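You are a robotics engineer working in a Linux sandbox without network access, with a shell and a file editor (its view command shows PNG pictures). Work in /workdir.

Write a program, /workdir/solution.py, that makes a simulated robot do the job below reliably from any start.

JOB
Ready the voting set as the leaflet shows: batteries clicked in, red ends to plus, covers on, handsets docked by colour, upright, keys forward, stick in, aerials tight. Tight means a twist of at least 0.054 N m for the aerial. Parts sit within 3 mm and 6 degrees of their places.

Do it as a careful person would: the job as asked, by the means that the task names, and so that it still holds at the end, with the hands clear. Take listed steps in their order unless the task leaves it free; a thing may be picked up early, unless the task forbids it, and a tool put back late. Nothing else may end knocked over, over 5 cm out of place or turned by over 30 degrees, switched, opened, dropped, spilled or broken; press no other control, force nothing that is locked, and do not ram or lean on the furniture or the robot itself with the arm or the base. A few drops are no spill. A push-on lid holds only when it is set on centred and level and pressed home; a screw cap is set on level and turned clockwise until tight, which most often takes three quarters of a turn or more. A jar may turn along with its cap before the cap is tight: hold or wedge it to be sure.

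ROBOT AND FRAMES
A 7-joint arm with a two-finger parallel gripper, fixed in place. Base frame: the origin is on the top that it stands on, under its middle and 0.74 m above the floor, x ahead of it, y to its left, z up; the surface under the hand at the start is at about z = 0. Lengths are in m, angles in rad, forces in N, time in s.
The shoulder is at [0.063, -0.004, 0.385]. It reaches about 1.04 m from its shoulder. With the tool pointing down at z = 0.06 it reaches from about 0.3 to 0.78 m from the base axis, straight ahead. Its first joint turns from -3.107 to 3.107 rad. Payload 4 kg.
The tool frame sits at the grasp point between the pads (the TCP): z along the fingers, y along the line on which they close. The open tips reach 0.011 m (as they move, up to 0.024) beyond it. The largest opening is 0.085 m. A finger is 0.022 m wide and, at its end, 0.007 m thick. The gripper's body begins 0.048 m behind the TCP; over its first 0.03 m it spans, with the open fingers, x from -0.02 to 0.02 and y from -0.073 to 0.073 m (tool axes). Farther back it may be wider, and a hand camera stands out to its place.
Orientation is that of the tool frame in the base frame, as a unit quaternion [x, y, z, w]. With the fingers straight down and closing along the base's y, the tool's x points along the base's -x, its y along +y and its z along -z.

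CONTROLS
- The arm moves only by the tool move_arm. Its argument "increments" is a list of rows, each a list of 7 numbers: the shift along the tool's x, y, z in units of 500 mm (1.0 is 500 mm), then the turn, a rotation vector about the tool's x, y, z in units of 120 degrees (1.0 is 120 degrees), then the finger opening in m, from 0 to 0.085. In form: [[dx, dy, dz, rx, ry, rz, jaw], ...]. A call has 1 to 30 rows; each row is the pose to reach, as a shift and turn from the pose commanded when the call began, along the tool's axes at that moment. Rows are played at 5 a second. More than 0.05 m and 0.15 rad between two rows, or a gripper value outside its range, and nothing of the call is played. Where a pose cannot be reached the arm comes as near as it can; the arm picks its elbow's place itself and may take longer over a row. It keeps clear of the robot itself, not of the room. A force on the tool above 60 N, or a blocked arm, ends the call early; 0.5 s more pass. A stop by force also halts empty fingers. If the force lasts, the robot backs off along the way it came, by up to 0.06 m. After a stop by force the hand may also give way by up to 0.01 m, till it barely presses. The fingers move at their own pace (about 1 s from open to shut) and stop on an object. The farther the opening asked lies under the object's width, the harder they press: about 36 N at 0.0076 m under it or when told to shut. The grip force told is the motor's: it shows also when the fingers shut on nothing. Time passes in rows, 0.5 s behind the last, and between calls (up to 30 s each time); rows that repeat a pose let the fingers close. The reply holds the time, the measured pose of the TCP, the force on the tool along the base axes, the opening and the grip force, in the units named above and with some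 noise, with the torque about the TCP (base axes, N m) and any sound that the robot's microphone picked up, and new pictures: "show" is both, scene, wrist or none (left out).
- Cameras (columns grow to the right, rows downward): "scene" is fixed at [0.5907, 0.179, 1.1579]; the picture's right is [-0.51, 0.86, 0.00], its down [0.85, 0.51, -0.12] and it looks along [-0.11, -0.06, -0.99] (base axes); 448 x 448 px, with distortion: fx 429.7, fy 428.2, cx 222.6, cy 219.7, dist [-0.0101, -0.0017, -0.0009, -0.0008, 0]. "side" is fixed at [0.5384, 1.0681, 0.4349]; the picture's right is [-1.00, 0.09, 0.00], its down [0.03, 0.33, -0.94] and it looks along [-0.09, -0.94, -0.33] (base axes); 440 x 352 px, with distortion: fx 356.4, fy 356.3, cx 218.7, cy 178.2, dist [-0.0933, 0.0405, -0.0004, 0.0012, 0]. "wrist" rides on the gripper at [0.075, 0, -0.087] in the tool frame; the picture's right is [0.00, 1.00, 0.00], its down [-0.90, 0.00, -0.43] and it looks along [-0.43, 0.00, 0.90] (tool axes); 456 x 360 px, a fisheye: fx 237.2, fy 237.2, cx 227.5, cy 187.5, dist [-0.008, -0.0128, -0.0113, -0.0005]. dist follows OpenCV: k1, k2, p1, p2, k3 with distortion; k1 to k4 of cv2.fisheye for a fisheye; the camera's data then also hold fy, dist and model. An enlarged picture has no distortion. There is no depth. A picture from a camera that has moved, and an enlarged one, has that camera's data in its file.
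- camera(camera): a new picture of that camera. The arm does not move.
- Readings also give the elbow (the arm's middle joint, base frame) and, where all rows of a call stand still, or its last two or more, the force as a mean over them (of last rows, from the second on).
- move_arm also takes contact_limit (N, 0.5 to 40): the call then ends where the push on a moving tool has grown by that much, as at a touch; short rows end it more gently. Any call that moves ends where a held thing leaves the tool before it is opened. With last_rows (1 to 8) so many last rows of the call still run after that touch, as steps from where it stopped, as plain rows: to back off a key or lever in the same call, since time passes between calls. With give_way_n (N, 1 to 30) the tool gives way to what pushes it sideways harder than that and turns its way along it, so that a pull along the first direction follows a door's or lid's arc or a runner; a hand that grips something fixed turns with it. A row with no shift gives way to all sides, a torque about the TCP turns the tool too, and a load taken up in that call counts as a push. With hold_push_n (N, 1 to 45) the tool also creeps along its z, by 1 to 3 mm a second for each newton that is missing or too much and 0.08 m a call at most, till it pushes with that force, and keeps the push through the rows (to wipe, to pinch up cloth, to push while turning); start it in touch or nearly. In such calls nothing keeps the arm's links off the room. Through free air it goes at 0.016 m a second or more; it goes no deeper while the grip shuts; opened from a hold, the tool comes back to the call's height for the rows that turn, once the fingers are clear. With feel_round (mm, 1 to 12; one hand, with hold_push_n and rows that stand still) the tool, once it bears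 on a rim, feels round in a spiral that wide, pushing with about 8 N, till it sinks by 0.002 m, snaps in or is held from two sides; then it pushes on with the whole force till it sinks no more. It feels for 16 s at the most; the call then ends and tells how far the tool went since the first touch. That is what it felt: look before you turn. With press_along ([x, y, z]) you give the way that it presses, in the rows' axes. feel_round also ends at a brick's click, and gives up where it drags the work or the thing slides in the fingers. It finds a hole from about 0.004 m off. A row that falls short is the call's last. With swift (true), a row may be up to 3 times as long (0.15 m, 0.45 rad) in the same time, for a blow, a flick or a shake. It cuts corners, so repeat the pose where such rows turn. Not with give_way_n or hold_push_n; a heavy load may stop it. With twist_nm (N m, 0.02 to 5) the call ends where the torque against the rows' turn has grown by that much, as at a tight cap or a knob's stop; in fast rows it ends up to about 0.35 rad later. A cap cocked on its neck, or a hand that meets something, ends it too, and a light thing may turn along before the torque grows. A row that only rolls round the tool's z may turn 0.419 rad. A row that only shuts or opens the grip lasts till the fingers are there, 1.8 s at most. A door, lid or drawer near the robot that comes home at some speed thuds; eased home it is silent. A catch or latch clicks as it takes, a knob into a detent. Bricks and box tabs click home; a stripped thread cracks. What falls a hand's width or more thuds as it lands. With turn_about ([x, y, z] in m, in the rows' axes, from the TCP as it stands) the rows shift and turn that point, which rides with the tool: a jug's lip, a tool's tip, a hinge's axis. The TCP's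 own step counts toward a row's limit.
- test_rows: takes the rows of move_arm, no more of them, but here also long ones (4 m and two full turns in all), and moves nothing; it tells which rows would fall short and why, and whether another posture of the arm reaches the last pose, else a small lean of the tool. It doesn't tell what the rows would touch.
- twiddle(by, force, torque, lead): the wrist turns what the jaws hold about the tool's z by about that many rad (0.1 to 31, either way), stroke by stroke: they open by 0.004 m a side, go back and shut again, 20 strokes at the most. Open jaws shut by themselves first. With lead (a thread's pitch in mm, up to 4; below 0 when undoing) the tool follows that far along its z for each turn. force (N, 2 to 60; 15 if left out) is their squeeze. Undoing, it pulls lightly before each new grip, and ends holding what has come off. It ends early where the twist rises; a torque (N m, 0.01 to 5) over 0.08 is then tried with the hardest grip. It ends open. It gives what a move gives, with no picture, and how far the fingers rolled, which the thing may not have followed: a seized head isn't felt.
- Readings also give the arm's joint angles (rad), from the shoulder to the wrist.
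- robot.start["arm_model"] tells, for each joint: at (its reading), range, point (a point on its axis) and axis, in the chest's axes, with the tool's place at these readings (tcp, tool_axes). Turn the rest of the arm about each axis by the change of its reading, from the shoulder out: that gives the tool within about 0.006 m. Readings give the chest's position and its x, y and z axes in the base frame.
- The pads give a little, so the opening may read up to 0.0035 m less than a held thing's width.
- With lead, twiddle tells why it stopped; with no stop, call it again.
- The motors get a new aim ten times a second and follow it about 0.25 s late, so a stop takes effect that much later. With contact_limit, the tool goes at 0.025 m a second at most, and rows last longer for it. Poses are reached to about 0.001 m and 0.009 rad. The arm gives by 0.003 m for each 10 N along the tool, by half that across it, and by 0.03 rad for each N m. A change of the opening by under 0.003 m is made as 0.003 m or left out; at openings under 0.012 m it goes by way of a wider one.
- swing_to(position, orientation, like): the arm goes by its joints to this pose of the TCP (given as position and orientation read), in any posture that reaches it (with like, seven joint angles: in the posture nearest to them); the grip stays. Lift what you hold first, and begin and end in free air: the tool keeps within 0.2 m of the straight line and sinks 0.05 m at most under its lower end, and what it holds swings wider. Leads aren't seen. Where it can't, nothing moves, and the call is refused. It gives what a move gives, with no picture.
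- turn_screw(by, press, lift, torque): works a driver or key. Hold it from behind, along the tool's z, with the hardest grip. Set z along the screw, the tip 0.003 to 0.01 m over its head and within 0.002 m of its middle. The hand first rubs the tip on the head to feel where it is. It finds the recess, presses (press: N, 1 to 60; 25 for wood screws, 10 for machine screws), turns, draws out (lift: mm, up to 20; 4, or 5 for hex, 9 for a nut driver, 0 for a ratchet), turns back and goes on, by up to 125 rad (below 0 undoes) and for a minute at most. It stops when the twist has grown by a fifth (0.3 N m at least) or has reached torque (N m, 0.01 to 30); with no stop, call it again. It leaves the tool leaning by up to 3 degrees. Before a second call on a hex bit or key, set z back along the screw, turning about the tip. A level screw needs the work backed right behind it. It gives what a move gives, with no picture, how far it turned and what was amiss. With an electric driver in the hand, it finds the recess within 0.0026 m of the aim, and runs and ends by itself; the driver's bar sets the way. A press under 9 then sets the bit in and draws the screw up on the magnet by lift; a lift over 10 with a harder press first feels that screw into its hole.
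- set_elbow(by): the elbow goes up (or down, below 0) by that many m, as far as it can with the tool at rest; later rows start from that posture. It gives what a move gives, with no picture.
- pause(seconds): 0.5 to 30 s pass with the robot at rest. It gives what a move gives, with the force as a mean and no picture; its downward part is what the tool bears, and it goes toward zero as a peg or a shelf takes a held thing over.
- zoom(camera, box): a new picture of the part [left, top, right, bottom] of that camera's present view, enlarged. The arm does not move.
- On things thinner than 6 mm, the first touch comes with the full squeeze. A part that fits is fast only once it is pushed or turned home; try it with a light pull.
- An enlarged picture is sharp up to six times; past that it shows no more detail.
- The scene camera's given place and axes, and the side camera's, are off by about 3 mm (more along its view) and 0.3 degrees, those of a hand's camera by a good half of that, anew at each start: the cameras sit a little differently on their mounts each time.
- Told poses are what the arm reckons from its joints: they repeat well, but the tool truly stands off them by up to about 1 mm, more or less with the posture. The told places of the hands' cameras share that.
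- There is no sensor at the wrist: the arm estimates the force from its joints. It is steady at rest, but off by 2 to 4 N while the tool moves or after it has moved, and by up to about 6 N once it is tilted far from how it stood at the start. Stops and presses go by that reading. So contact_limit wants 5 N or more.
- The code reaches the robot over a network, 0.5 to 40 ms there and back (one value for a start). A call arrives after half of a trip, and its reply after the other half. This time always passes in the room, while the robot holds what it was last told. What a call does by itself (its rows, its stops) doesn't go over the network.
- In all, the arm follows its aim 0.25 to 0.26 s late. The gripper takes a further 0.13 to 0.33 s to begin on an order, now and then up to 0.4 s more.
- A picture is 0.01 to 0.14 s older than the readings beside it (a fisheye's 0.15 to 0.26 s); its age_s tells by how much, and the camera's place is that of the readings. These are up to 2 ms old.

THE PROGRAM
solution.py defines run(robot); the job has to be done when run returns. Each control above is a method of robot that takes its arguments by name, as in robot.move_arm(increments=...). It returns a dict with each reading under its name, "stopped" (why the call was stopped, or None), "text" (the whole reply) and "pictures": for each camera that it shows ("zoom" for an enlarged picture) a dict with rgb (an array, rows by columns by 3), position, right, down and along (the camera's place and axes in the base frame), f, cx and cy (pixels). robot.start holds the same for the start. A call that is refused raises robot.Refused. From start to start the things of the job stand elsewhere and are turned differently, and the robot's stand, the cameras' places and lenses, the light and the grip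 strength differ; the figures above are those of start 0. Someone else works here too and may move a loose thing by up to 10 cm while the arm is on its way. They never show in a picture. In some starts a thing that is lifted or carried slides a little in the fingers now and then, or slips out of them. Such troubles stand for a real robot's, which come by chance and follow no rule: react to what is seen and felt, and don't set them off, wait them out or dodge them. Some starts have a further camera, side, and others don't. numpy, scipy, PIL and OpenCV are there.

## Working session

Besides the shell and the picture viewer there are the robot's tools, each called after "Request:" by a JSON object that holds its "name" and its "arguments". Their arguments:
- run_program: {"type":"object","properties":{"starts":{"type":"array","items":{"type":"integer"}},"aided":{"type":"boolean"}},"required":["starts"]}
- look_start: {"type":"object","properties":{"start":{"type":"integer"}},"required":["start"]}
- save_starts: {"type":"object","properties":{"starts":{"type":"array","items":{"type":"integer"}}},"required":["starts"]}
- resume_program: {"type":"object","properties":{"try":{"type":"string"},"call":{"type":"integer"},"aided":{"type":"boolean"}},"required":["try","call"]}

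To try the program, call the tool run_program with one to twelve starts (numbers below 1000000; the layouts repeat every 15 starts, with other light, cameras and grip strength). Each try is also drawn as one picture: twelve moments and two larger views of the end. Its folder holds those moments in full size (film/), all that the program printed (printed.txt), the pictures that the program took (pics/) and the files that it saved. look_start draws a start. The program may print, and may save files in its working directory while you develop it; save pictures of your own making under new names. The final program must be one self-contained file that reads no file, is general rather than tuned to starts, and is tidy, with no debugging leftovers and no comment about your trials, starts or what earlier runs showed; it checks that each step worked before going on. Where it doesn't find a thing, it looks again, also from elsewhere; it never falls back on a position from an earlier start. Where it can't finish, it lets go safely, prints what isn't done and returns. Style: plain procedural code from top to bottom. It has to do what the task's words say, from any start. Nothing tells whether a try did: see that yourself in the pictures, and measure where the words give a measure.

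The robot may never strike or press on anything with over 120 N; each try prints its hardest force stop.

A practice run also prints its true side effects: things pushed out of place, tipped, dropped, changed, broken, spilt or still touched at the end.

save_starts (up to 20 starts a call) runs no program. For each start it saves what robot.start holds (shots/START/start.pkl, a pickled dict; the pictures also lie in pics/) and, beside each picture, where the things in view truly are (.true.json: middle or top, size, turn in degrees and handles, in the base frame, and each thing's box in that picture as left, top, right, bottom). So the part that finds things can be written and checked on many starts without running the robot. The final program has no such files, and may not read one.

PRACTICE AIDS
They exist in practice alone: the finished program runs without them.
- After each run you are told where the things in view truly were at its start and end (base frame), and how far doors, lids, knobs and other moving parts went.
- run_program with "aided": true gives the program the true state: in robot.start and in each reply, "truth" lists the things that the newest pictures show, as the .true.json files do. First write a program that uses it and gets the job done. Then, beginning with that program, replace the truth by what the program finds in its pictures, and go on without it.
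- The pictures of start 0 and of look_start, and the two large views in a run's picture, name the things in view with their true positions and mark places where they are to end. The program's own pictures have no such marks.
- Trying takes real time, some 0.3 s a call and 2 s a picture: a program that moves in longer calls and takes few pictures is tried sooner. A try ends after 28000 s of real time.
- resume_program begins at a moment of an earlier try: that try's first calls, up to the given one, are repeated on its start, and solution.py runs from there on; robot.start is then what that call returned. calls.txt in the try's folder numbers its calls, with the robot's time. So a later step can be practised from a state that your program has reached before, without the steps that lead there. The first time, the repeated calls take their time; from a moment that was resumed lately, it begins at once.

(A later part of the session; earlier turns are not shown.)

```bash
cd /workdir/dev; ls ../runs | tail -14; d=../runs/057_start5021; ls -la $d; tail -40 $d/printed.txt | cut -c1-220; tail -12 $d/calls.txt | cut -c1-200
```

```text
051_start159
051_start160
057_start151
057_start5000
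057_start5001
057_start5002
057_start5014
057_start5021
057_start5023
057_start5034
057_start5038
057_start5039
057_start5058
057_start5078
total 1207200
drwxr-xr-x   4 agent agent      12288 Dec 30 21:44 .
drwxr-xr-x 162 agent agent       4096 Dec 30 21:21 ..
-rw-r--r--   1 agent agent      90759 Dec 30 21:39 all.txt
-rw-r--r--   1 agent agent      15843 Jan  1  1970 calls.txt
-rw-r--r--   1 agent agent     177181 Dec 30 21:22 f001.jpg
-rw-r--r--   1 agent agent      42107 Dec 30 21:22 f002.jpg
-rw-r--r--   1 agent agent      46256 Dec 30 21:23 f003.jpg
-rw-r--r--   1 agent agent      41519 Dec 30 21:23 f004.jpg
-rw-r--r--   1 agent agent      47063 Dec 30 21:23 f005.jpg
-rw-r--r--   1 agent agent      46624 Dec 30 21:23 f006.jpg
-rw-r--r--   1 agent agent      41599 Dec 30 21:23 f007.jpg
-rw-r--r--   1 agent agent      46518 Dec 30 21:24 f008.jpg
-rw-r--r--   1 agent agent      44806 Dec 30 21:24 f009.jpg
-rw-r--r--   1 agent agent      35152 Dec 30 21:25 f010.jpg
-rw-r--r--   1 agent agent     175856 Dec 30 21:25 f011.jpg
-rw-r--r--   1 agent agent     100508 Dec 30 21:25 f012.jpg
-rw-r--r--   1 agent agent      47303 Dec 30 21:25 f013.jpg
-rw-r--r--   1 agent agent      43052 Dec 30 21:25 f014.jpg
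-rw-r--r--   1 agent agent      39115 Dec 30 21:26 f015.jpg
-rw-r--r--   1 agent agent     172137 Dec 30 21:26 f016.jpg
-rw-r--r--   1 agent agent     102094 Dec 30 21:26 f017.jpg
-rw-r--r--   1 agent agent      43359 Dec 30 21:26 f018.jpg
-rw-r--r--   1 agent agent      48350 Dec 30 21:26 f019.jpg
-rw-r--r--   1 agent agent      43029 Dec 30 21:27 f020.jpg
-rw-r--r--   1 agent agent      39235 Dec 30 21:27 f021.jpg
-rw-r--r--   1 agent agent      44121 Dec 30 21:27 f022.jpg
-rw-r--r--   1 agent agent      42065 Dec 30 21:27 f023.jpg
-rw-r--r--   1 agent agent      40583 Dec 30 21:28 f024.jpg
-rw-r--r--   1 agent agent      44003 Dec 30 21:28 f025.jpg
-rw-r--r--   1 agent agent      42740 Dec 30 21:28 f026.jpg
-rw-r--r--   1 agent agent      43415 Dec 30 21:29 f027.jpg
-rw-r--r--   1 agent agent      42060 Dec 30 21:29 f028.jpg
-rw-r--r--   1 agent agent      38594 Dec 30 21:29 f029.jpg
-rw-r--r--   1 agent agent     171006 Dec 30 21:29 f030.jpg
-rw-r--r--   1 agent agent      98595 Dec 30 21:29 f031.jpg
-rw-r--r--   1 agent agent      39224 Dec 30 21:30 f032.jpg
-rw-r--r--   1 agent agent      44782 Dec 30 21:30 f033.jpg
-rw-r--r--   1 agent agent      43803 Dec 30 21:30 f034.jpg
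-rw-r--r--   1 agent agent      39878 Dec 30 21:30 f035.jpg
-rw-r--r--   1 agent agent      34439 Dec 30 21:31 f036.jpg
-rw-r--r--   1 agent agent     170627 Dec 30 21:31 f037.jpg
-rw-r--r--   1 agent agent      91984 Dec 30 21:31 f038.jpg
-rw-r--r--   1 agent agent      39870 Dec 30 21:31 f039.jpg
-rw-r--r--   1 agent agent      40357 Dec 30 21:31 f040.jpg
-rw-r--r--   1 agent agent      42987 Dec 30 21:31 f041.jpg
-rw-r--r--   1 agent agent      40048 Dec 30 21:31 f042.jpg
-rw-r--r--   1 agent agent      44549 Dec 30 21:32 f043.jpg
-rw-r--r--   1 agent agent      45008 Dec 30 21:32 f044.jpg
-rw-r--r--   1 agent agent      40793 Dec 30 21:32 f045.jpg
-rw-r--r--   1 agent agent      60745 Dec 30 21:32 f046.jpg
-rw-r--r--   1 agent agent      60745 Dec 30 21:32 f047.jpg
-rw-r--r--   1 agent agent     169523 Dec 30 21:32 f048.jpg
-rw-r--r--   1 agent agent      60420 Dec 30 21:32 f049.jpg
-rw-r--r--   1 agent agent      60420 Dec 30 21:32 f050.jpg
-rw-r--r--   1 agent agent     168885 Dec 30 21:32 f051.jpg
-rw-r--r--   1 agent agent      44842 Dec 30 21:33 f052.jpg
-rw-r--r--   1 agent agent      44842 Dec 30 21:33 f053.jpg
-rw-r--r--   1 agent agent     129742 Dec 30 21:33 f054.jpg
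-rw-r--r--   1 agent agent      41587 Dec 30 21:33 f055.jpg
-rw-r--r--   1 agent agent      41587 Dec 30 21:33 f056.jpg
-rw-r--r--   1 agent agent     129635 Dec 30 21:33 f057.jpg
-rw-r--r--   1 agent agent      28511 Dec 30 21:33 f058.jpg
-rw-r--r--   1 agent agent      28511 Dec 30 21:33 f059.jpg
-rw-r--r--   1 agent agent     105242 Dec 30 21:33 f060.jpg
-rw-r--r--   1 agent agent      37432 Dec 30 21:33 f061.jpg
-rw-r--r--   1 agent agent      37432 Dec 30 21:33 f062.jpg
-rw-r--r--   1 agent agent     126471 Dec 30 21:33 f063.jpg
-rw-r--r--   1 agent agent      28641 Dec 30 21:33 f064.jpg
-rw-r--r--   1 agent agent      28641 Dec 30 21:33 f065.jpg
-rw-r--r--   1 agent agent     100689 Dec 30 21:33 f066.jpg
-rw-r--r--   1 agent agent      47541 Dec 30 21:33 f067.jpg
-rw-r--r--   1 agent agent      47541 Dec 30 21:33 f068.jpg
-rw-r--r--   1 agent agent     130348 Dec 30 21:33 f069.jpg
-rw-r--r--   1 agent agent      43493 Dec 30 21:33 f070.jpg
-rw-r--r--   1 agent agent      43493 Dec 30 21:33 f071.jpg
-rw-r--r--   1 agent agent     125169 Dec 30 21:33 f072.jpg
-rw-r--r--   1 agent agent      46366 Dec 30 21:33 f073.jpg
-rw-r--r--   1 agent agent      46366 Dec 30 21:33 f074.jpg
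-rw-r--r--   1 agent agent     127442 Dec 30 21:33 f075.jpg
-rw-r--r--   1 agent agent      47196 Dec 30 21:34 f076.jpg
-rw-r--r--   1 agent agent      47196 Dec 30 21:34 f077.jpg
-rw-r--r--   1 agent agent     134122 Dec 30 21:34 f078.jpg
-rw-r--r--   1 agent agent      45212 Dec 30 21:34 f079.jpg
-rw-r--r--   1 agent agent      45212 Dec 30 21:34 f080.jpg
-rw-r--r--   1 agent agent     136337 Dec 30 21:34 f081.jpg
-rw-r--r--   1 agent agent      32220 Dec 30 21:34 f082.jpg
-rw-r--r--   1 agent agent      32220 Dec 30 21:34 f083.jpg
-rw-r--r--   1 agent agent     113071 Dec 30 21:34 f084.jpg
-rw-r--r--   1 agent agent      60315 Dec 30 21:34 f085.jpg
-rw-r--r--   1 agent agent      60315 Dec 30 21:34 f086.jpg
-rw-r--r--   1 agent agent     168829 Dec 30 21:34 f087.jpg
-rw-r--r--   1 agent agent      60290 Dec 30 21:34 f088.jpg
-rw-r--r--   1 agent agent      60290 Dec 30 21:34 f089.jpg
-rw-r--r--   1 agent agent     168766 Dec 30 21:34 f090.jpg
-rw-r--r--   1 agent agent      44773 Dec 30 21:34 f091.jpg
-rw-r--r--   1 agent agent      44773 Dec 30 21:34 f092.jpg
-rw-r--r--   1 agent agent     130074 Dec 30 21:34 f093.jpg
-rw-r--r--   1 agent agent      41523 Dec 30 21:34 f094.jpg
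-rw-r--r--   1 agent agent      41523 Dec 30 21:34 f095.jpg
-rw-r--r--   1 agent agent     128851 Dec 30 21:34 f096.jpg
-rw-r--r--   1 agent agent      28144 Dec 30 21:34 f097.jpg
-rw-r--r--   1 agent agent      28144 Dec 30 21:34 f098.jpg
-rw-r--r--   1 agent agent     104377 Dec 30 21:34 f099.jpg
-rw-r--r--   1 agent agent      37365 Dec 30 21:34 f100.jpg
-rw-r--r--   1 agent agent      37365 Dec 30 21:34 f101.jpg
-rw-r--r--   1 agent agent     126121 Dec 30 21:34 f102.jpg
-rw-r--r--   1 agent agent      28830 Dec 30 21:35 f103.jpg
-rw-r--r--   1 agent agent      28830 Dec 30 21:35 f104.jpg
-rw-r--r--   1 agent agent     101111 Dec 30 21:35 f105.jpg
-rw-r--r--   1 agent agent      47466 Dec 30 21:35 f106.jpg
-rw-r--r--   1 agent agent      47466 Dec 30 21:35 f107.jpg
-rw-r--r--   1 agent agent     130203 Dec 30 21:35 f108.jpg
-rw-r--r--   1 agent agent      43635 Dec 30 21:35 f109.jpg
-rw-r--r--   1 agent agent      43635 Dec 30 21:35 f110.jpg
-rw-r--r--   1 agent agent     126042 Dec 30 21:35 f111.jpg
-rw-r--r--   1 agent agent      46054 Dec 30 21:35 f112.jpg
-rw-r--r--   1 agent agent      46054 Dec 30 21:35 f113.jpg
-rw-r--r--   1 agent agent     126436 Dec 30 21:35 f114.jpg
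-rw-r--r--   1 agent agent      47301 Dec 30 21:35 f115.jpg
-rw-r--r--   1 agent agent      47301 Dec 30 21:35 f116.jpg
-rw-r--r--   1 agent agent     134772 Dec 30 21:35 f117.jpg
-rw-r--r--   1 agent agent      45180 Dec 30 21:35 f118.jpg
-rw-r--r--   1 agent agent      45180 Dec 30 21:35 f119.jpg
-rw-r--r--   1 agent agent     136478 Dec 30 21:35 f120.jpg
-rw-r--r--   1 agent agent      32109 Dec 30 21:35 f121.jpg
-rw-r--r--   1 agent agent      32109 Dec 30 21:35 f122.jpg
-rw-r--r--   1 agent agent     113251 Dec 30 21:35 f123.jpg
-rw-r--r--   1 agent agent      60309 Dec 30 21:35 f124.jpg
-rw-r--r--   1 agent agent      60309 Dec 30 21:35 f125.jpg
-rw-r--r--   1 agent agent     168825 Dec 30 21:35 f126.jpg
-rw-r--r--   1 agent agent      60323 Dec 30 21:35 f127.jpg
-rw-r--r--   1 agent agent      60323 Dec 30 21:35 f128.jpg
-rw-r--r--   1 agent agent     168713 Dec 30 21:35 f129.jpg
-rw-r--r--   1 agent agent      44594 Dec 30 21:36 f130.jpg
-rw-r--r--   1 agent agent      44594 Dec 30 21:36 f131.jpg
-rw-r--r--   1 agent agent     129355 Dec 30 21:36 f132.jpg
-rw-r--r--   1 agent agent      41708 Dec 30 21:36 f133.jpg
-rw-r--r--   1 agent agent      41708 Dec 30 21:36 f134.jpg
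-rw-r--r--   1 agent agent     129589 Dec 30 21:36 f135.jpg
-rw-r--r--   1 agent agent      28339 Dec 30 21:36 f136.jpg
-rw-r--r--   1 agent agent      28339 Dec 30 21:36 f137.jpg
-rw-r--r--   1 agent agent     104821 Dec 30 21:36 f138.jpg
-rw-r--r--   1 agent agent      37297 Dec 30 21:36 f139.jpg
-rw-r--r--   1 agent agent      37297 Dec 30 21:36 f140.jpg
-rw-r--r--   1 agent agent     125651 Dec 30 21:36 f141.jpg
-rw-r--r--   1 agent agent      28630 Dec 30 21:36 f142.jpg
-rw-r--r--   1 agent agent      28630 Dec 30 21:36 f143.jpg
-rw-r--r--   1 agent agent     100750 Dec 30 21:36 f144.jpg
-rw-r--r--   1 agent agent      47741 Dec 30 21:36 f145.jpg
-rw-r--r--   1 agent agent      47741 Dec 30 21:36 f146.jpg
-rw-r--r--   1 agent agent     130958 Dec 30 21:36 f147.jpg
-rw-r--r--   1 agent agent      43820 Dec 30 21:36 f148.jpg
-rw-r--r--   1 agent agent      43820 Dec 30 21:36 f149.jpg
-rw-r--r--   1 agent agent     126608 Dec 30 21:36 f150.jpg
-rw-r--r--   1 agent agent      46333 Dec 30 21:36 f151.jpg
-rw-r--r--   1 agent agent      46333 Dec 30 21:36 f152.jpg
-rw-r--r--   1 agent agent     127508 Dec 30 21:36 f153.jpg
-rw-r--r--   1 agent agent      46863 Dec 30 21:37 f154.jpg
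-rw-r--r--   1 agent agent      46863 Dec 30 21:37 f155.jpg
-rw-r--r--   1 agent agent     132957 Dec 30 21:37 f156.jpg
-rw-r--r--   1 agent agent      45489 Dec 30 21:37 f157.jpg
-rw-r--r--   1 agent agent      45489 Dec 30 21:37 f158.jpg
-rw-r--r--   1 agent agent     137340 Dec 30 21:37 f159.jpg
-rw-r--r--   1 agent agent      32029 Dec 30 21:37 f160.jpg
-rw-r--r--   1 agent agent      32029 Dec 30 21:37 f161.jpg
-rw-r--r--   1 agent agent     113049 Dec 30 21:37 f162.jpg
-rw-r--r--   1 agent agent      60298 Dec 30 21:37 f163.jpg
-rw-r--r--   1 agent agent      60298 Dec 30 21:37 f164.jpg
-rw-r--r--   1 agent agent     168769 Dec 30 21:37 f165.jpg
-rw-r--r--   1 agent agent      60296 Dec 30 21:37 f166.jpg
-rw-r--r--   1 agent agent      60296 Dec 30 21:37 f167.jpg
-rw-r--r--   1 agent agent     168804 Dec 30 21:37 f168.jpg
-rw-r--r--   1 agent agent      44734 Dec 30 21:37 f169.jpg
-rw-r--r--   1 agent agent      44734 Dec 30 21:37 f170.jpg
-rw-r--r--   1 agent agent     129400 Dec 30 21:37 f171.jpg
-rw-r--r--   1 agent agent      41608 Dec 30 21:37 f172.jpg
-rw-r--r--   1 agent agent      41608 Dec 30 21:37 f173.jpg
-rw-r--r--   1 agent agent     129302 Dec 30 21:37 f174.jpg
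-rw-r--r--   1 agent agent      28365 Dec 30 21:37 f175.jpg
-rw-r--r--   1 agent agent      28365 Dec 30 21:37 f176.jpg
-rw-r--r--   1 agent agent     104751 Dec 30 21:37 f177.jpg
-rw-r--r--   1 agent agent      37340 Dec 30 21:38 f178.jpg
-rw-r--r--   1 agent agent      37340 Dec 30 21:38 f179.jpg
-rw-r--r--   1 agent agent     126044 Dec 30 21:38 f180.jpg
-rw-r--r--   1 agent agent      28503 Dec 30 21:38 f181.jpg
-rw-r--r--   1 agent agent      28503 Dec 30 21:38 f182.jpg
-rw-r--r--   1 agent agent     100500 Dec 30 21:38 f183.jpg
-rw-r--r--   1 agent agent      47388 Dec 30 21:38 f184.jpg
-rw-r--r--   1 agent agent      47388 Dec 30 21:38 f185.jpg
-rw-r--r--   1 agent agent     129970 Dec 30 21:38 f186.jpg
-rw-r--r--   1 agent agent      43850 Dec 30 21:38 f187.jpg
-rw-r--r--   1 agent agent      43850 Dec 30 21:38 f188.jpg
-rw-r--r--   1 agent agent     126868 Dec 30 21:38 f189.jpg
-rw-r--r--   1 agent agent      46269 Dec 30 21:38 f190.jpg
-rw-r--r--   1 agent agent      46269 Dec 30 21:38 f191.jpg
-rw-r--r--   1 agent agent     126990 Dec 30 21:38 f192.jpg
-rw-r--r--   1 agent agent      46569 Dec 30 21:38 f193.jpg
-rw-r--r--   1 agent agent      46569 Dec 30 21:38 f194.jpg
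-rw-r--r--   1 agent agent     132593 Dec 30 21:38 f195.jpg
-rw-r--r--   1 agent agent      45109 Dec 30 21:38 f196.jpg
-rw-r--r--   1 agent agent      45109 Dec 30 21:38 f197.jpg
-rw-r--r--   1 agent agent     135459 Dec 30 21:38 f198.jpg
-rw-r--r--   1 agent agent      31724 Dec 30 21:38 f199.jpg
-rw-r--r--   1 agent agent      31724 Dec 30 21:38 f200.jpg
-rw-r--r--   1 agent agent     112082 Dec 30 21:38 f201.jpg
-rw-r--r--   1 agent agent      60362 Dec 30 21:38 f202.jpg
-rw-r--r--   1 agent agent      60362 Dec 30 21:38 f203.jpg
-rw-r--r--   1 agent agent     168656 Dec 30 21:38 f204.jpg
-rw-r--r--   1 agent agent      60303 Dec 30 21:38 f205.jpg
-rw-r--r--   1 agent agent      60303 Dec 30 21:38 f206.jpg
-rw-r--r--   1 agent agent     168850 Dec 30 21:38 f207.jpg
-rw-r--r--   1 agent agent      44603 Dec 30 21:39 f208.jpg
-rw-r--r--   1 agent agent      44603 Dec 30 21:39 f209.jpg
-rw-r--r--   1 agent agent     129774 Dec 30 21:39 f210.jpg
-rw-r--r--   1 agent agent      41700 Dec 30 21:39 f211.jpg
-rw-r--r--   1 agent agent      41700 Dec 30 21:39 f212.jpg
-rw-r--r--   1 agent agent     129414 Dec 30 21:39 f213.jpg
-rw-r--r--   1 agent agent      28381 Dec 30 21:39 f214.jpg
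-rw-r--r--   1 agent agent      28381 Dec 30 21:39 f215.jpg
-rw-r--r--   1 agent agent     104910 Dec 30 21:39 f216.jpg
-rw-r--r--   1 agent agent      37437 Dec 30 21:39 f217.jpg
-rw-r--r--   1 agent agent      37437 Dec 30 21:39 f218.jpg
-rw-r--r--   1 agent agent     126459 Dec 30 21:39 f219.jpg
-rw-r--r--   1 agent agent      28351 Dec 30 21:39 f220.jpg
-rw-r--r--   1 agent agent      28351 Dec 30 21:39 f221.jpg
-rw-r--r--   1 agent agent     100059 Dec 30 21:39 f222.jpg
-rw-r--r--   1 agent agent      47069 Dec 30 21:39 f223.jpg
-rw-r--r--   1 agent agent      47069 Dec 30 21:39 f224.jpg
-rw-r--r--   1 agent agent     129663 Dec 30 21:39 f225.jpg
-rw-r--r--   1 agent agent      43303 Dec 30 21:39 f226.jpg
-rw-r--r--   1 agent agent      43303 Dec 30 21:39 f227.jpg
-rw-r--r--   1 agent agent     125514 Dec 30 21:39 f228.jpg
-rw-r--r--   1 agent agent      46186 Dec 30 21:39 f229.jpg
-rw-r--r--   1 agent agent      46186 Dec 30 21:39 f230.jpg
-rw-r--r--   1 agent agent     127181 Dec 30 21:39 f231.jpg
-rw-r--r--   1 agent agent      46717 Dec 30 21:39 f232.jpg
-rw-r--r--   1 agent agent      46717 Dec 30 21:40 f233.jpg
-rw-r--r--   1 agent agent     133140 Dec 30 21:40 f234.jpg
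-rw-r--r--   1 agent agent      45441 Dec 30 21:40 f235.jpg
-rw-r--r--   1 agent agent      45441 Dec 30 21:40 f236.jpg
-rw-r--r--   1 agent agent     136516 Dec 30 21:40 f237.jpg
-rw-r--r--   1 agent agent      31475 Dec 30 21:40 f238.jpg
-rw-r--r--   1 agent agent      31475 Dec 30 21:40 f239.jpg
-rw-r--r--   1 agent agent     112091 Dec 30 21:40 f240.jpg
-rw-r--r--   1 agent agent      60351 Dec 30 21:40 f241.jpg
-rw-r--r--   1 agent agent      60351 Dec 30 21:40 f242.jpg
-rw-r--r--   1 agent agent     168818 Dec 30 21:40 f243.jpg
-rw-r--r--   1 agent agent      60346 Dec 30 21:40 f244.jpg
-rw-r--r--   1 agent agent      60346 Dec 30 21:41 f245.jpg
-rw-r--r--   1 agent agent     168729 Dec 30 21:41 f246.jpg
-rw-r--r--   1 agent agent 1141889511 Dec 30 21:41 falls.pkl
drwxr-xr-x   2 agent agent       4096 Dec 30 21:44 film
-rw-r--r--   1 agent agent    1203473 Jan  1  1970 film.png
-rw-r--r--   1 agent agent   46614519 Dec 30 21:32 fits.pkl
-rw-r--r--   1 agent agent      25249 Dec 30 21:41 log.txt
drwxr-xr-x   2 agent agent      16384 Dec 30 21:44 pics
-rw-r--r--   1 agent agent        617 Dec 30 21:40 printed.txt
-rw-r--r--   1 agent agent     129924 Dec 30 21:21 solution.py
-rw-r--r--   1 agent agent    1562602 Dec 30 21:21 start.pkl
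-rw-r--r--   1 agent agent   26642846 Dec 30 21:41 states.pkl
batteries in the orange handset: the battery 1 did not click in
batteries in the green handset: the green handset slipped out of the fingers
batteries in the blue handset: the battery 5 slipped out of the fingers
batteries in the blue handset: the battery 6 slipped out of the fingers
the orange cover: the orange cover slipped out of the fingers
the orange cover: the orange cover has not been found
the orange cover: the orange cover has not been found
the orange cover: the orange cover has not been found
the orange cover: the orange cover has not been found
the orange cover: the orange cover has not been found
793 1165.2 s zoom
794 1165.2 s zoom
795 1169.3 s swing_to
796 1170.3 s pause
797 1170.3 s zoom
798 1170.3 s zoom
799 1170.4 s zoom
800 1170.4 s zoom
801 1180.2 s swing_to
802 1183.0 s swing_to
803 1184.1 s pause
804 1184.1 s camera
```

View /workdir/runs/057_start5021/film.png

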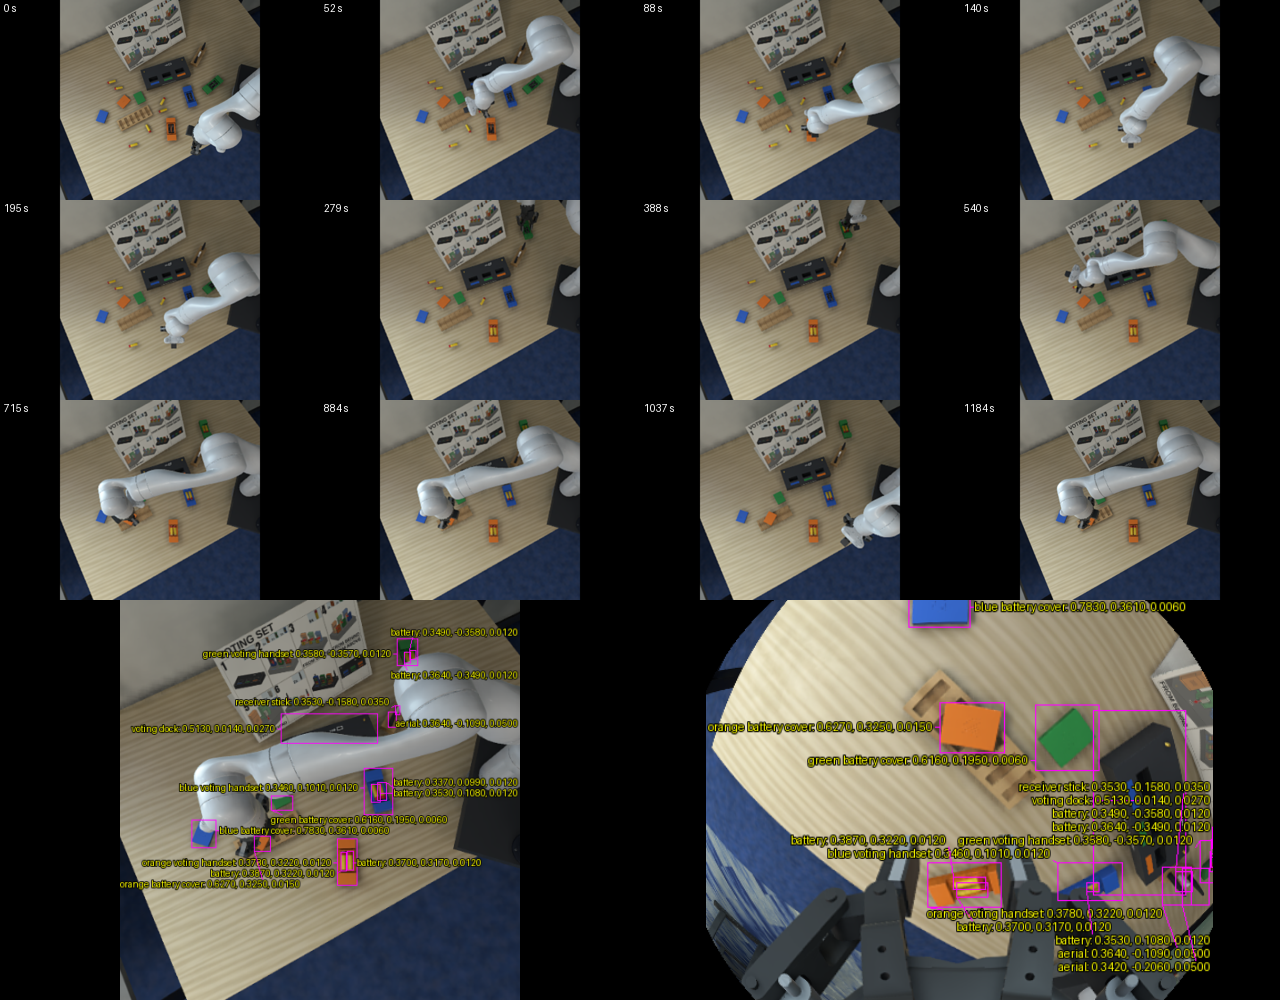

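```bash
cd /workdir/dev; cat p6b_fallen.py; cat tail_dev.py
```

```text
# ---------------------------------------------------------------- finding what has fallen

def relief(skip):
    """A map of the heights of the things that have been found, a millimetre to the pixel."""
    heights = np.zeros((1600, 1400), np.float32)
    for name, thing in world.items():
        if thing["pose"] is None or name == "leaflet" or name in skip:
            continue
        parts = sorted(body_of(name), key=lambda part: part[0][:, 2].max())
        if thing["pose"][2, 2] > 0.9:
            parts += placed(HOLLOWS.get(model_of(name), []), thing["pose"])
        layer = np.zeros_like(heights)
        for points, r in parts:
            rim = np.vstack([points[:, :2] + r * d for d in grid((-1, 1), (-1, 1), (0,))[:, :2] * 0.7])
            cv2.fillConvexPoly(layer, cv2.convexHull(np.round(rim / MM + (300, 800)).astype(np.int32)),
                               float(points[:, 2].max() + r))
        heights = np.maximum(heights, cv2.erode(layer, disc(2)) if name == "dock" else layer)
    return heights


def under(heights, points):
    """The heights of a relief under these points."""
    columns = np.clip(points[..., 0] / MM + 300.5, 0, 1399).astype(int)
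    return heights[np.clip(points[..., 1] / MM + 800.5, 0, 1599).astype(int), columns]


def skin(name, dice, count=1200):
    """Points strewn over a thing's surface, their normals, and for each colour how much each point should show it."""
    kind, colour = world[name]["kind"], world[name]["colour"]
    triangles, normals = [], []
    for points, r in SHAPES[kind] + [PLUG] * (kind == "stick"):
        hull = ConvexHull(points + r * np.sign(points - points.mean(0)) * 0.7)
        triangles.append(hull.points[hull.simplices])
        normals.append(hull.equations[:, :3])
    triangles, normals = np.vstack(triangles), np.vstack(normals)
    areas = np.linalg.norm(np.cross(*(triangles[:, 1:] - triangles[:, :1]).transpose(1, 0, 2)), axis=1)
    k = dice.choice(len(areas), count, p=areas / areas.sum())
    points = np.einsum("ni,nij->nj", dice.dirichlet((1, 1, 1), count), triangles[k])
    x, y, z = points.T / MM
    paint = {colour: np.ones(count)}
    if kind == "battery":
        paint = {"yellow": 1.0 * (x < 13), "red": 1.0 * (x >= 13)}
    elif kind == "stick":
        paint[colour][z < -12] = 0
    elif kind == "handset":
        inlay = (z < -10.5) & (np.abs(x - 12.5) < 42) & (np.abs(y) < 20)
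        if model_of(name) == "open handset":
            inlay |= (z > 10.5) & (np.abs(x - 3) < 27) & (np.abs(y) < 17)
            points[(z > 2) & (np.abs(x - 3) < 33), 2] = 0.002
        paint = {colour: np.where(inlay, -0.35, 1), "table": -0.45 * inlay}
    return points, normals[k], paint


def look_alikes(pic, colour):
    """A map of where known things may show this colour."""
    known = np.zeros(pic["seen"].shape, np.uint8)
    for name, thing in world.items():
        if thing["pose"] is None:
            continue
        alike = thing["colour"] in (colour, "print", {"red": "yellow", "orange": "tan"}.get(colour))
        rounding = 0.012 * (name == "leaflet")
        mask = draw(pic, [(points, r + rounding) for points, r in body_of(name) if alike], 2)
        if thing["kind"] == "handset" and apply(inverse(thing["pose"]), pic["pose"][:3, 3])[2] < 0:
            mask |= draw(pic, placed([KEYS], thing["pose"]), 2)
        elif model_of(name) == "open handset" and colour in COLOURS:
            mask &= 1 - draw(pic, placed(CELLS, thing["pose"]))
        elif name == "dock":
            mask &= 1 - draw(pic, placed(DOCK_TOP, thing["pose"]))
            mask |= draw(pic, placed(DOCK_MARKS + DOCK_SLOTS, thing["pose"]), 2)
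        known |= mask
    return known.astype(np.float32)


def evidence(pic, colour):
    """A map: 1 where a picture shows a colour that no known thing accounts for, -1 where it does not show it."""
    shown = 2 * presence(pic, colour) - 1
    if colour == "blue":
        shown = np.maximum(shown, 1.5 * within(likeness(pic, colour), 0.28, 9, 0.08) * (pic["hsv"][..., 2] > 80) - 1)
    if colour == "dark" and world["dock"]["pose"] is not None:
        value = pic["hsv"][..., 2]
        top = draw(pic, placed(DOCK_TOP, world["dock"]["pose"])) * presence(pic, colour) * pic["seen"] > 0.9
        if top.any():
            shown[top] = 2 * within(value[top] / np.median(value[top]), -9, 0.72, 0.2) - 1
    return np.minimum(shown, 1 - look_alikes(pic, colour)) * pic["seen"]


def suit(views, heights, model, R, xy):
    """Lets a thing, turned by R, sink onto the relief at xy.

    Returns its height, how much of it the views bear out, and how much of it they should show.
    """
    points, normals, paint = model
    P = points @ R.transpose(0, 2, 1) + np.pad(xy, ((0, 0), (0, 1)))[:, None]
    z = (under(heights, P) - P[..., 2]).max(1)
    P[..., 2] += z[:, None]
    support, area = 0, 0
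    for pic, maps in views:
        toward = pic["pose"][:3, 3] - P
        depth = np.linalg.norm(toward, axis=2)
        toward /= depth[..., None]
        squareness = np.sum(normals @ R.transpose(0, 2, 1) * toward, 2)
        weight = np.maximum(squareness, 0) * (np.median(depth[:, 0]) / depth) ** 2
        for step in (0.005, 0.015, 0.04, 0.08):
            on_ray = P + step * toward
            weight *= under(heights, on_ray) < on_ray[..., 2] + 0.003
        uv = project(pic, P)
        support += sum(np.mean(sample(maps[colour], uv) * weight * share, 1) for colour, share in paint.items())
        area += np.mean(weight, 1)
    return z, 4 * support / len(views), 4 * area / len(views)


def open_ground(spots):
    """Which of the spots lie on the table, and neither in the robot's foot nor under the leaflet."""
    free = (np.linalg.norm(spots[:, :2], axis=1) > 0.13) & (inland(spots) > -0.06)
    if world["leaflet"]["pose"] is not None:
        x, y, _ = apply(inverse(world["leaflet"]["pose"]), spots).T
        free &= y < np.where(np.abs(x) < 0.22, 0.02, 0.18)
    return free


def fallen_pose(pics, name, spots):
    """The pose, near one of the spots and resting on whatever is there, that suits the pictures; None if none does."""
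    forget(name)
    last = world[name]["last"]
    higher = [other for other, thing in world.items() if thing["pose"] is not None and (thing["odd"] or thing["unsure"])
              and thing["pose"][2, 3] > last[2, 3] + 0.006]
    pics = [dict(pic) for pic in pics]
    for pic, other in itertools.product(pics, higher):
        hide(pic, body_of(other), 1)
    half, dice, heights = HALF[world[name]["kind"]], np.random.default_rng(0), relief(higher)
    points, normals, paint = skin(name, dice)
    sharp = [{colour: evidence(pic, colour) for colour in paint} for pic in pics]
    spots = spots[open_ground(spots)]
    spots = spots + np.outer(under(heights, spots) + 0.008, Z)
    cloud = spots[:, None] + grid((-1, 0, 1), (-1, 0, 1), (0,)) * 0.4 * np.median(half)
    hint = sum(np.maximum(sample(maps[world[name]["colour"]], project(pic, cloud)), 0).mean(1)
               for pic, maps in zip(pics, sharp)) ** 3
    if np.sum(hint) < 0.01:
        return None
    xy = spots[dice.choice(len(spots), 4000, p=hint / hint.sum()), :2]
    R = (Rotation.from_rotvec(np.outer(dice.uniform(0, 2 * np.pi, 4000), Z)).as_matrix()
         @ np.array(FACES)[dice.integers(6, size=4000), :3, :3])
    flips = np.array([turn(axis, np.pi)[:3, :3] for axis in (X, Y, Z)])
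    brood = 1
    for spread, kept in zip(np.geomspace(0.008, 0.0004, 28), np.geomspace(200, 6, 28).astype(int)):
        count = min(len(points), 60 + 100000 // len(R))
        views = [(pic, {colour: cv2.GaussianBlur(m, (0, 0), min(8, 0.3 + 0.3 * spread * pic["f"] / pic["pose"][2, 3]))
                        for colour, m in maps.items()}) for pic, maps in zip(pics, sharp)]
        model = points[:count], normals[:count], {colour: share[:count] for colour, share in paint.items()}
        z, support, area = suit(views, heights, model, R, xy)
        aloft = z - half[np.abs(R[:, 2]).argmax(1)] - under(heights, xy)
        score = support - 4 * np.maximum(aloft, 0) - 0.3 * np.linalg.norm(xy - last[:2, 3], axis=1)
        score += 0.005 * np.sum(R * last[:3, :3], (1, 2)) + open_ground(np.pad(xy, ((0, 0), (0, 1))))
        best = score.reshape(-1, brood).argmax(1) + np.arange(0, len(R), brood)
        best = best[np.argsort(-score[best])[:kept]]
        T, sure = pose(R[best[0]], (*xy[best[0]], z[best[0]])), support[best[0]] > 0.06 + 0.3 * area[best[0]]
        brood = 10
        R, xy = np.repeat(R[best], brood, 0), np.repeat(xy[best], brood, 0)
        R[1::brood] = [levelled(pose(option))[:3, :3] for option in R[1::brood]]
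        R[2::brood] = R[2::brood] @ flips[dice.integers(3, size=kept)]
        strays = dice.normal(0, spread, (len(R), 5)) * (np.arange(len(R)) % brood > 2)[:, None]
        strays[:, 2:4] *= dice.integers(2, size=(len(R), 1))
        R, xy = Rotation.from_rotvec(strays[:, 2:] / half.max()).as_matrix() @ R, xy + 0.7 * strays[:, :2]
    return T if sure else None


def find_fallen(pic, name):
    """Where a view from above shows a thing lying anyhow, searching outward from its last place; None if nowhere."""
    thing, pic = world[name], dict(pic)
    hide(pic, [part for blank in thing["blanks"] for part in placed(shape_of(name), blank)], 4)
    spots = spots_on(pic, pic["table"] * pic["seen"], 0.005)
    for radius in (0.3, np.inf):
        T = fallen_pose([pic], name, spots[np.linalg.norm(spots[:, :2] - thing["last"][:2, 3], axis=1) < radius])
        if T is not None:
            thing["unsure"] = True
            return T
    thing["blanks"].clear()
    return None


def examine(name):
    """Measures a thing that may lie anyhow, and what it lies on, in pictures from two sides."""
    thing = world[name]
    before, half = thing["pose"], HALF[thing["kind"]]
    centre = before[:3, 3]
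    options = grid(range(0, 360, 45), (0, -20, 25, 50), (0, 0.07))
    views = np.array([hand_down(centre, a * DEG, pitch * DEG) @ shift(z=-0.06 - half.max() - back)
                      for a, pitch, back in options])
    sights = (views @ CAMERA_MOUNT)[:, :3, 3] - centre
    q, cost = passable([[view, view] for view in views], hand_balls(0.085) + [0, 0, 0, 0.012], obstacles())
    cost += np.abs(options) @ (0, 0.01, 6)
    cost += 2 * (distance(centre + sights[:, None] * np.linspace(0.08, 0.8, 20)[:, None], 0, obstacles([name])) < 0)
    sights /= np.linalg.norm(sights, axis=1, keepdims=True)
    cost -= 2 * np.abs(sights @ before[:3, 2]) * (thing["kind"] == "handset")
    pics = []
    while len(pics) < 2 and cost.min() < np.inf:
        k = np.argmin(cost + 0.1 * np.abs(q - bot["joints"]).max(1))
        if clear_way(bot["joints"], q[k]) is None:
            cost[k] = np.inf
            continue
        travel(views[k], q[k])
        set_jaw(0.085)
        pics.append(close_up(centre + grid((-1, 1), (-1, 1), (-0.3, 0.3)) * (half.max() + 0.03)))
        cost += 12 * np.maximum(sights @ sights[k] - 0.75, 0)
    for other, near in world.items():
        if near["pose"] is not None and not (near["on"] or near["odd"] or near["unsure"] or other == "leaflet"):
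            if distance(centre[None, None], half.max(), [(near["pose"], HALF[near["kind"]])])[0] < 0.01:
                for pic in pics:
                    T = best_fit(shade(pic, other), other, (0.003, 0.003, 0, 0, 0, 0.03))
                    put(other, near["pose"] if T is None else T)
    T = fallen_pose(pics, name, spots_round(before, 0, 0.035, 0.005))
    if T is None:
        thing["blanks"].append(before)
    else:
        T = unrolled(thing["kind"], sharpened(pics, name, T))
        if thing["kind"] == "handset":
            T = min(T, T @ turn(Z, np.pi), key=lambda option: gap(option, thing["trusted"])[1])
            thing["top known"] &= T[2, 0] > 0.9 and thing["trusted"][2, 0] > 0.4
        rest_height = np.abs(levelled(T)[2, :3]) @ half
        lean = 0.3 if room(T, thing_balls(thing["kind"]), obstacles(family(name)))[0] > 0.008 else 0.14
        thing.update(unsure=False, odd=gap(T, levelled(T))[1] > lean or T[2, 3] > rest_height + 0.0035)
        put(name, T if thing["odd"] else pose(levelled(T)[:3, :3], (*T[:2, 3], rest_height)))
        for seat in POCKETS.get(thing["kind"], ()) if world["holder"]["pose"] is not None else ():
            home = world["holder"]["pose"] @ seat
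            if np.linalg.norm((T - home)[:2, 3]) < 0.005 and abs(T[2, 2]) > 0.97:
                put(name, flat(*T[:2, 3], home[2, 3], yaw_of(T)), "holder")
                thing["odd"] = False


def sharpened(pics, name, T):
    """A rough pose fitted to the edges in the pictures, and turned over as a cover's hollow or a stick's plug says."""
    thing = world[name]
    pics = [dict(pic, seen=pic["seen"] * (1 - look_alikes(pic, thing["colour"]))) for pic in pics]
    if name == "stick":
        return plug_end(pics, levelled(T) if gap(T, levelled(T))[1] < 0.35 else T, 0.1)
    fitted, share = fit([layer for pic in pics for layer in layers_of(pic, name)], T, [0.003] * 3 + [0.1] * 3,
                        reaches=(14, 10, 7, 5, 4, 3, 2))
    T = fitted if share > 0.55 else T
    if thing["kind"] == "cover":
        return outside_out(max(pics, key=lambda pic: abs(facing(pic, T))), T)
    return T @ turn(X, np.pi) if thing["kind"] == "aerial" and T[2, 2] < -0.75 else T


def facing(pic, T):
    """How squarely the camera looks onto a thing's z side (1) or the opposite one (-1)."""
    return unit(apply(inverse(T), pic["pose"][:3, 3]))[2]


def outside_out(pic, T):
    """A cover's pose, turned over if the side in view is not the one expected: its hollow has a shaded rim."""
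    side = np.sign(facing(pic, T))
    rings = np.array([apply(T, rectangle(x, y, side * 0.0055)) for x, y in ((0.028, 0.02), (0.01, 0.008))])
    rim, middle = np.median(sample(likeness(pic, "bright"), project(pic, rings)), 1)
    return T @ turn(X, np.pi) if (rim - middle < -0.05) == (side > 0) else T


def plug_mark(pic, T):
    """How much of the outline of a stick's plug lies on edges, less how much does not, as far as it is in sight."""
    spots, normal, _ = outline(pic, [PLUG], T)
    points, sight = apply(T, spots), pic["pose"][:3, 3] - T[:3, 3]
    rays = points[:, None] + np.linspace(0, 0.05, 26)[:, None] * unit(sight)
    free = distance(rays, 0.0005, [(T @ shift(z=0.00565), (0.00945, 0.00475, 0.01735))]) > 0
    steps = np.arange(-4, 5) * 0.0003 * pic["f"] / np.linalg.norm(sight)
    line = project(pic, points)[:, None] + steps[:, None] * normal[:, None]
    rgb = sample(np.log(pic["image"] + 10), line)
    contrast = np.linalg.norm(rgb[:, 2:] - rgb[:, :-2], axis=2).max(1)
    return np.sum((np.minimum(contrast / 0.08, 2) - 1) * free * sample(pic["seen"], line[:, 4])) / max(len(free), 1)


def plug_end(pics, T, lean, lead=0.0):
    """A stick's pose fitted to the pictures, and turned end for end if they bear that out better by this lead."""
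    twin, sight = T @ shift(z=0.0113) @ turn(X, np.pi), sum(unit(pic["pose"][:3, 3] - T[:3, 3]) for pic in pics)
    if abs(T[2, 2]) > 0.75:
        twin = moved(twin, sight * (T - twin)[2, 3] / sight[2])
    layers = [(pic, SHAPES["stick"] + [PLUG], "white") for pic in pics]
    options = [fit(layers, start, (0.003, 0.003, 0.001, lean, lean, 0.1), reaches=close_reaches(pics[0], T))
               for start in (T, twin)]
    own, other = (share + np.mean([plug_mark(pic, option) for pic in pics]) for option, share in options)
    return options[int(other > own + lead)][0]


def unrolled(kind, T):
    """The pose with a lying battery or aerial rolled so that its y axis is level."""
    k = np.argmax(HALF[kind])
    if kind not in ("battery", "aerial") or abs(T[2, k]) > 0.75:
        return T
    axis, across = T[:3, k], unit(np.cross(Z, T[:3, k]))
    axes = [axis, across, np.cross(axis, across)] if k == 0 else [np.cross(across, axis), across, axis]
    return pose(np.array(axes).T, T[:3, 3])


# ================================================================ development logging
import pickle, traceback, time, functools
_log = open("log.txt", "w")
_state = {"depth": 0, "n": 0, "clock": 0, "calls": 0}


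def log(*a):
    _log.write(f"{_state['clock']:7.1f} c{_state['calls']:<5d} " + " " * _state["depth"] + " ".join(str(x) for x in a) + "\n")
    _log.flush()


def show(T):
    return "None" if T is None else "[" + " ".join(f"{v:.1f}" for v in np.r_[T[:3, 3] * 1000, rotvec(T) / DEG]) + "]"


def _brief(v):
    if isinstance(v, np.ndarray):
        return show(v) if v.shape == (4, 4) else str(np.round(v, 4).tolist()) if v.size < 8 else "arr"
        return "{" + " ".join(f"{k}={v[k]:.3f}" for k in ("pitch", "offset", "width", "opening", "cost", "total") if k in v) + "}"
    if isinstance(v, float):
        return f"{v:.4f}"
    return "fn" if callable(v) else "list" if isinstance(v, list) and v and not isinstance(v[0], str) else str(v)


def _trace(name, result=True):
    inner = globals()[name]

    def outer(*a, **k):
        log(name, *map(_brief, a))
        _state["depth"] += 1
        try:
            r = inner(*a, **k)
            if r is not None and result:
                log("->", _brief(r))
            return r
        finally:
            _state["depth"] -= 1
    globals()[name] = outer


for _n in ("survey take line_up press feel_in set_down move_aside press_home "
           "calibrate trouble let_go examine").split() + _EXTRA:
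    _trace(_n)
_note = note


def note(reply, still=False):
    _state["clock"] = reply["clock"]
    _note(reply, still)
    heard = [l for l in reply["text"].split("\n") if l.startswith(("heard", "fingers rolled"))]
    if reply["stopped"] or heard:
        log("!!", (reply["stopped"] or "")[:110], heard, "z", round(reply["position"][2] * 1000, 1), "F", reply["force"], "w", reply["width"])
    _all.write(f"{reply['clock']} c{_state['calls']} {show(bot['tool'])} F {reply['force']} M {reply['torque']} w {reply['width']} {reply['grip_force']} q {reply['joint angles']}\n")
    return reply


_all = open("all.txt", "w")
_fit = fit
_fits = []


def fit(layers, T, slack, axes=LEVEL, reaches=(12, 7, 4, 2.5, 2)):
    T2, share = _fit(layers, T, slack, axes, reaches)
    _fits.append((layers[0][0], [l[1:] for l in layers], T, T2, share))
    del _fits[:-60]
    return T2, share


def _draw_fit(what, name):
    if not _fits:
        return
    now = world[name]["pose"] if name else None
    pic, layers, T, T2, share = next((f for f in _fits if f[3] is now), max(_fits, key=lambda f: f[4]))
    _state["n"] += 1
    im = np.clip(pic["image"] * (0.6 + 0.4 * pic["seen"][..., None]), 0, 255).astype(np.uint8)
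    for shape, _ in layers:
        s, n, b = outline(pic, shape, T2)
        for u in project(pic, apply(T2, s)) + n * b[:, None] if len(s) else ():
            cv2.circle(im, tuple(int(v) for v in np.round(np.clip(u, -999, 999) * 8)), 5, (255, 0, 255), -1, cv2.LINE_AA, 3)
    cv2.imwrite(f"f{_state['n']:03d}.jpg", im[..., ::-1])
    pickle.dump(({k: v for k, v in pic.items() if k not in ("image", "sharp", "hsv", "maps")}, name, _fits[0][2], bot["gain"], bot["tool"]), _pics)
    log(f"{what} f{_state['n']:03d}", name, "d", show(inverse(_fits[0][2]) @ T2), f"share {share:.2f}", "at", show(T2))


_pics = open("fits.pkl", "wb")


def _watch(fn):
    inner = globals()[fn]

    def outer(*a, **k):
        name = a[0] if a else bot["holds"]
        _fits.clear()
        try:
            return inner(*a, **k)
        finally:
            _draw_fit(fn, name)
    globals()[fn] = outer


for _n in ("regard", "locate", "calibrate"):
    _watch(_n)
_spot = spot


def spot(pic, wanted):
    r = _spot(pic, wanted)
    _state["n"] += 1
    im = np.clip(pic["image"] * (0.6 + 0.4 * pic["seen"][..., None]), 0, 255).astype(np.uint8)
    for name, thing in world.items():
        if thing["pose"] is not None and name not in r:
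            for P, _ in body_of(name):
                cv2.polylines(im, [cv2.convexHull(project(pic, P).astype(np.int32))], True, (255, 0, 255), 1)
    cv2.imwrite(f"f{_state['n']:03d}.jpg", im[100:-100, 100:, ::-1])
    log(f"overview f{_state['n']:03d}")
    return r


_look_around = look_around


def look_around():
    before = {n: t["pose"] for n, t in world.items()}
    _look_around()
    for n, T in before.items():
        if T is not None and not world[n]["on"] and (gap(T, world[n]["pose"])[0] > 0.004 or gap(T, world[n]["pose"])[1] > 0.08):
            log("moved", n, show(inverse(T) @ world[n]["pose"]))


_low_way = low_way


def low_way(goal, q):
    t0 = time.process_time()
    way = _low_way(goal, q)
    if way is None:
        log("NO LOW WAY", show(bot["tool"]), show(goal))
    else:
        P = np.array(way)[:, :3, 3]
        log("low way len %.2f top %.3f %.1fs" % (np.linalg.norm(np.diff(P, axis=0), axis=1).sum(), P[:, 2].max(), time.process_time() - t0), "q", np.round(q, 2).tolist())
    return way


_follow = follow


def follow(way):
    r = _follow(way)
    log("followed", "miss %.4f" % gap(bot["tool"], way[-1])[0], "q", np.round(bot["joints"], 2).tolist())
    return r


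_top_mark = top_mark


def top_mark(pic, name, T):
    r = _top_mark(pic, name, T)
    _state["marks"] = _state.get("marks", []) + [r]
    if len(_state["marks"]) == 2:
        log("top lead %.2f" % (_state["marks"][0] - r))
        _state["marks"] = []
    return r


_fallen_pose = fallen_pose
_falls = open("falls.pkl", "wb")


def fallen_pose(pics, name, spots):
    state = pickle.dumps(({k: v for k, v in bot.items() if k != "robot"}, world))
    t0 = time.process_time()
    T = _fallen_pose(pics, name, spots)
    _state["n"] += 1
    ims = []
    for pic in pics:
        im = np.clip(pic["image"] * (0.6 + 0.4 * pic["seen"][..., None]), 0, 255).astype(np.uint8)
        if T is not None:
            for P, _ in placed(SHAPES[world[name]["kind"]], T):
                cv2.polylines(im, [cv2.convexHull(project(pic, P).astype(np.int32))], True, (255, 0, 255), 1)
            for k, c in ((0, (255, 0, 0)), (2, (0, 255, 255))):
                a, b = project(pic, apply(T, [(0, 0, 0), np.eye(3)[k] * 0.02])).astype(int)
                cv2.line(im, tuple(map(int, a)), tuple(map(int, b)), c, 1)
            if len(pics) == 1 and "table" in pic:
                u, v = np.clip(project(pic, T[:3, 3]).astype(int), 100, 830)
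                im = im[v - 100:v + 100, u - 100:u + 100]
        ims.append(cv2.resize(im, (500, 500)))
    ims and cv2.imwrite(f"f{_state['n']:03d}.jpg", np.hstack(ims)[..., ::-1])
    truth = [t for t in _state.get("truth", []) if world[name]["kind"] in t["name"] and (world[name]["colour"] not in COLOURS or world[name]["colour"] in t["name"])]
    near = (T if T is not None else world[name]["last"])[:3, 3]
    truth = min(truth, key=lambda t: np.linalg.norm(t["centre"] - near)) if truth else None
    log(f"fallen f{_state['n']:03d}", name, show(T), "yaw %.0f tilt %.0f" % (yaw_of(T) / DEG, np.arccos(np.clip(T[2, 2], -1, 1)) / DEG) if T is not None else "",
        "truth", truth and (truth["centre"], truth["yaw"], truth["tilt"]), "%.1fs" % (time.process_time() - t0))
    pickle.dump(([{k: (v.astype(np.float16) if k in ("image", "seen") else v) for k, v in pic.items() if k not in ("hsv", "maps", "rgb", "sharp", "table")} for pic in pics], name, spots.astype(np.float32), state, truth), _falls)
    _falls.flush()
    return T


class _Robot:
    def __init__(self, robot):
        self._robot, self.Refused, self.start = robot, robot.Refused, robot.start

    def __getattr__(self, name):
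        def call(**k):
            if name in ("move_arm", "swing_to", "twiddle"):
                pickle.dump(({k: v for k, v in bot.items() if k != "robot"}, world), _states.setdefault("f", open("states.pkl", "wb")) if "f" not in _states else _states["f"])
                pickle.dump(_state["calls"], _states["f"])
            _state["calls"] += 1
            try:
                reply = getattr(self._robot, name)(**k)
                if reply.get("truth"):
                    t = reply["truth"]
                    t = t if isinstance(t, list) else t.get("things", t)
                    _state["truth"] = t + [o for o in _state.get("truth", []) if o["name"] not in [n["name"] for n in t]]
                return reply
            except self.Refused as e:
                log("REFUSED", name, str(e)[:200])
                raise
        return call


_states = {}
_run = run


def run(robot):
    try:
        if robot.start["clock"] == 0:
            pickle.dump(robot.start, open("start.pkl", "wb"))
            _run(_Robot(robot))
        else:
            _resume(_Robot(robot))
    except Exception:
        log(traceback.format_exc())
        print("CRASH", traceback.format_exc()[-300:])
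    log("end")
    _all.close()
    _pics.close()
    _falls.close()


def _restore(robot, folder, call, skip_survey=True):
    import glob, os
    folder = glob.glob("/workdir/runs/" + folder + "*")[0]
    f = open(folder + "/states.pkl", "rb")
    while True:
        try:
            s, c = pickle.load(f), pickle.load(f)
        except Exception:
            break
        if c > call:
            break
        state = s
    bot.update(state[0]); world.update(state[1])
    bot["robot"] = robot
    bot.update({"calibrated": True}); bot.setdefault("misses", []); bot.setdefault("bumps", [])
    global survey
    if skip_survey and not bot['holds'] and not any(t.get('unsure') for t in world.values()):
        real = survey

        def survey():
            global survey
            survey = real
    for t in world.values():
        t.setdefault("trusted", t["last"]), t.setdefault("odd", False), t.setdefault("unsure", False), t.setdefault("top known", False), t.setdefault("balked", 0), t.setdefault("blanks", []), t.setdefault("drawn from", [])
    _state["calls"] = call
    now = robot.start
    path = folder + "/start.pkl"
    robot.start = pickle.load(open(path if os.path.exists(path) else "/workdir/shots/%s/start.pkl" % folder.split("start")[-1], "rb"))
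    pickle.dump(robot.start, open("start.pkl", "wb"))
    if "position" in now:
        note(now)


def _auto(robot, skip_survey=True):
    import glob
    now = robot.start
    for path in sorted(glob.glob("/workdir/runs/*/all.txt")):
        for line in open(path):
            w = line.replace("[", " ").split()
            if len(w) > 4 and abs(float(w[0]) - now["clock"]) < 0.06 and np.abs(np.array(w[2:5], float) / 1000 - now["position"]).max() < 0.001:
                _restore(robot, path.split("/")[-2], int(w[1][1:]), skip_survey)
                log("RESUMED", path, w[1])
                return
    raise Exception("no such moment")


def _resume(robot):
    _auto(robot)
    left = work()
    finish()
    print("Not done:", left)


_print = print


def print(*a):
    import sys
    kind = sys.exc_info()[0]
    if kind is not None and kind is not RuntimeError:
        log("Traceback (caught)", traceback.format_exc())
        _print("UNEXPECTED", kind.__name__)
    _print(*a)
```

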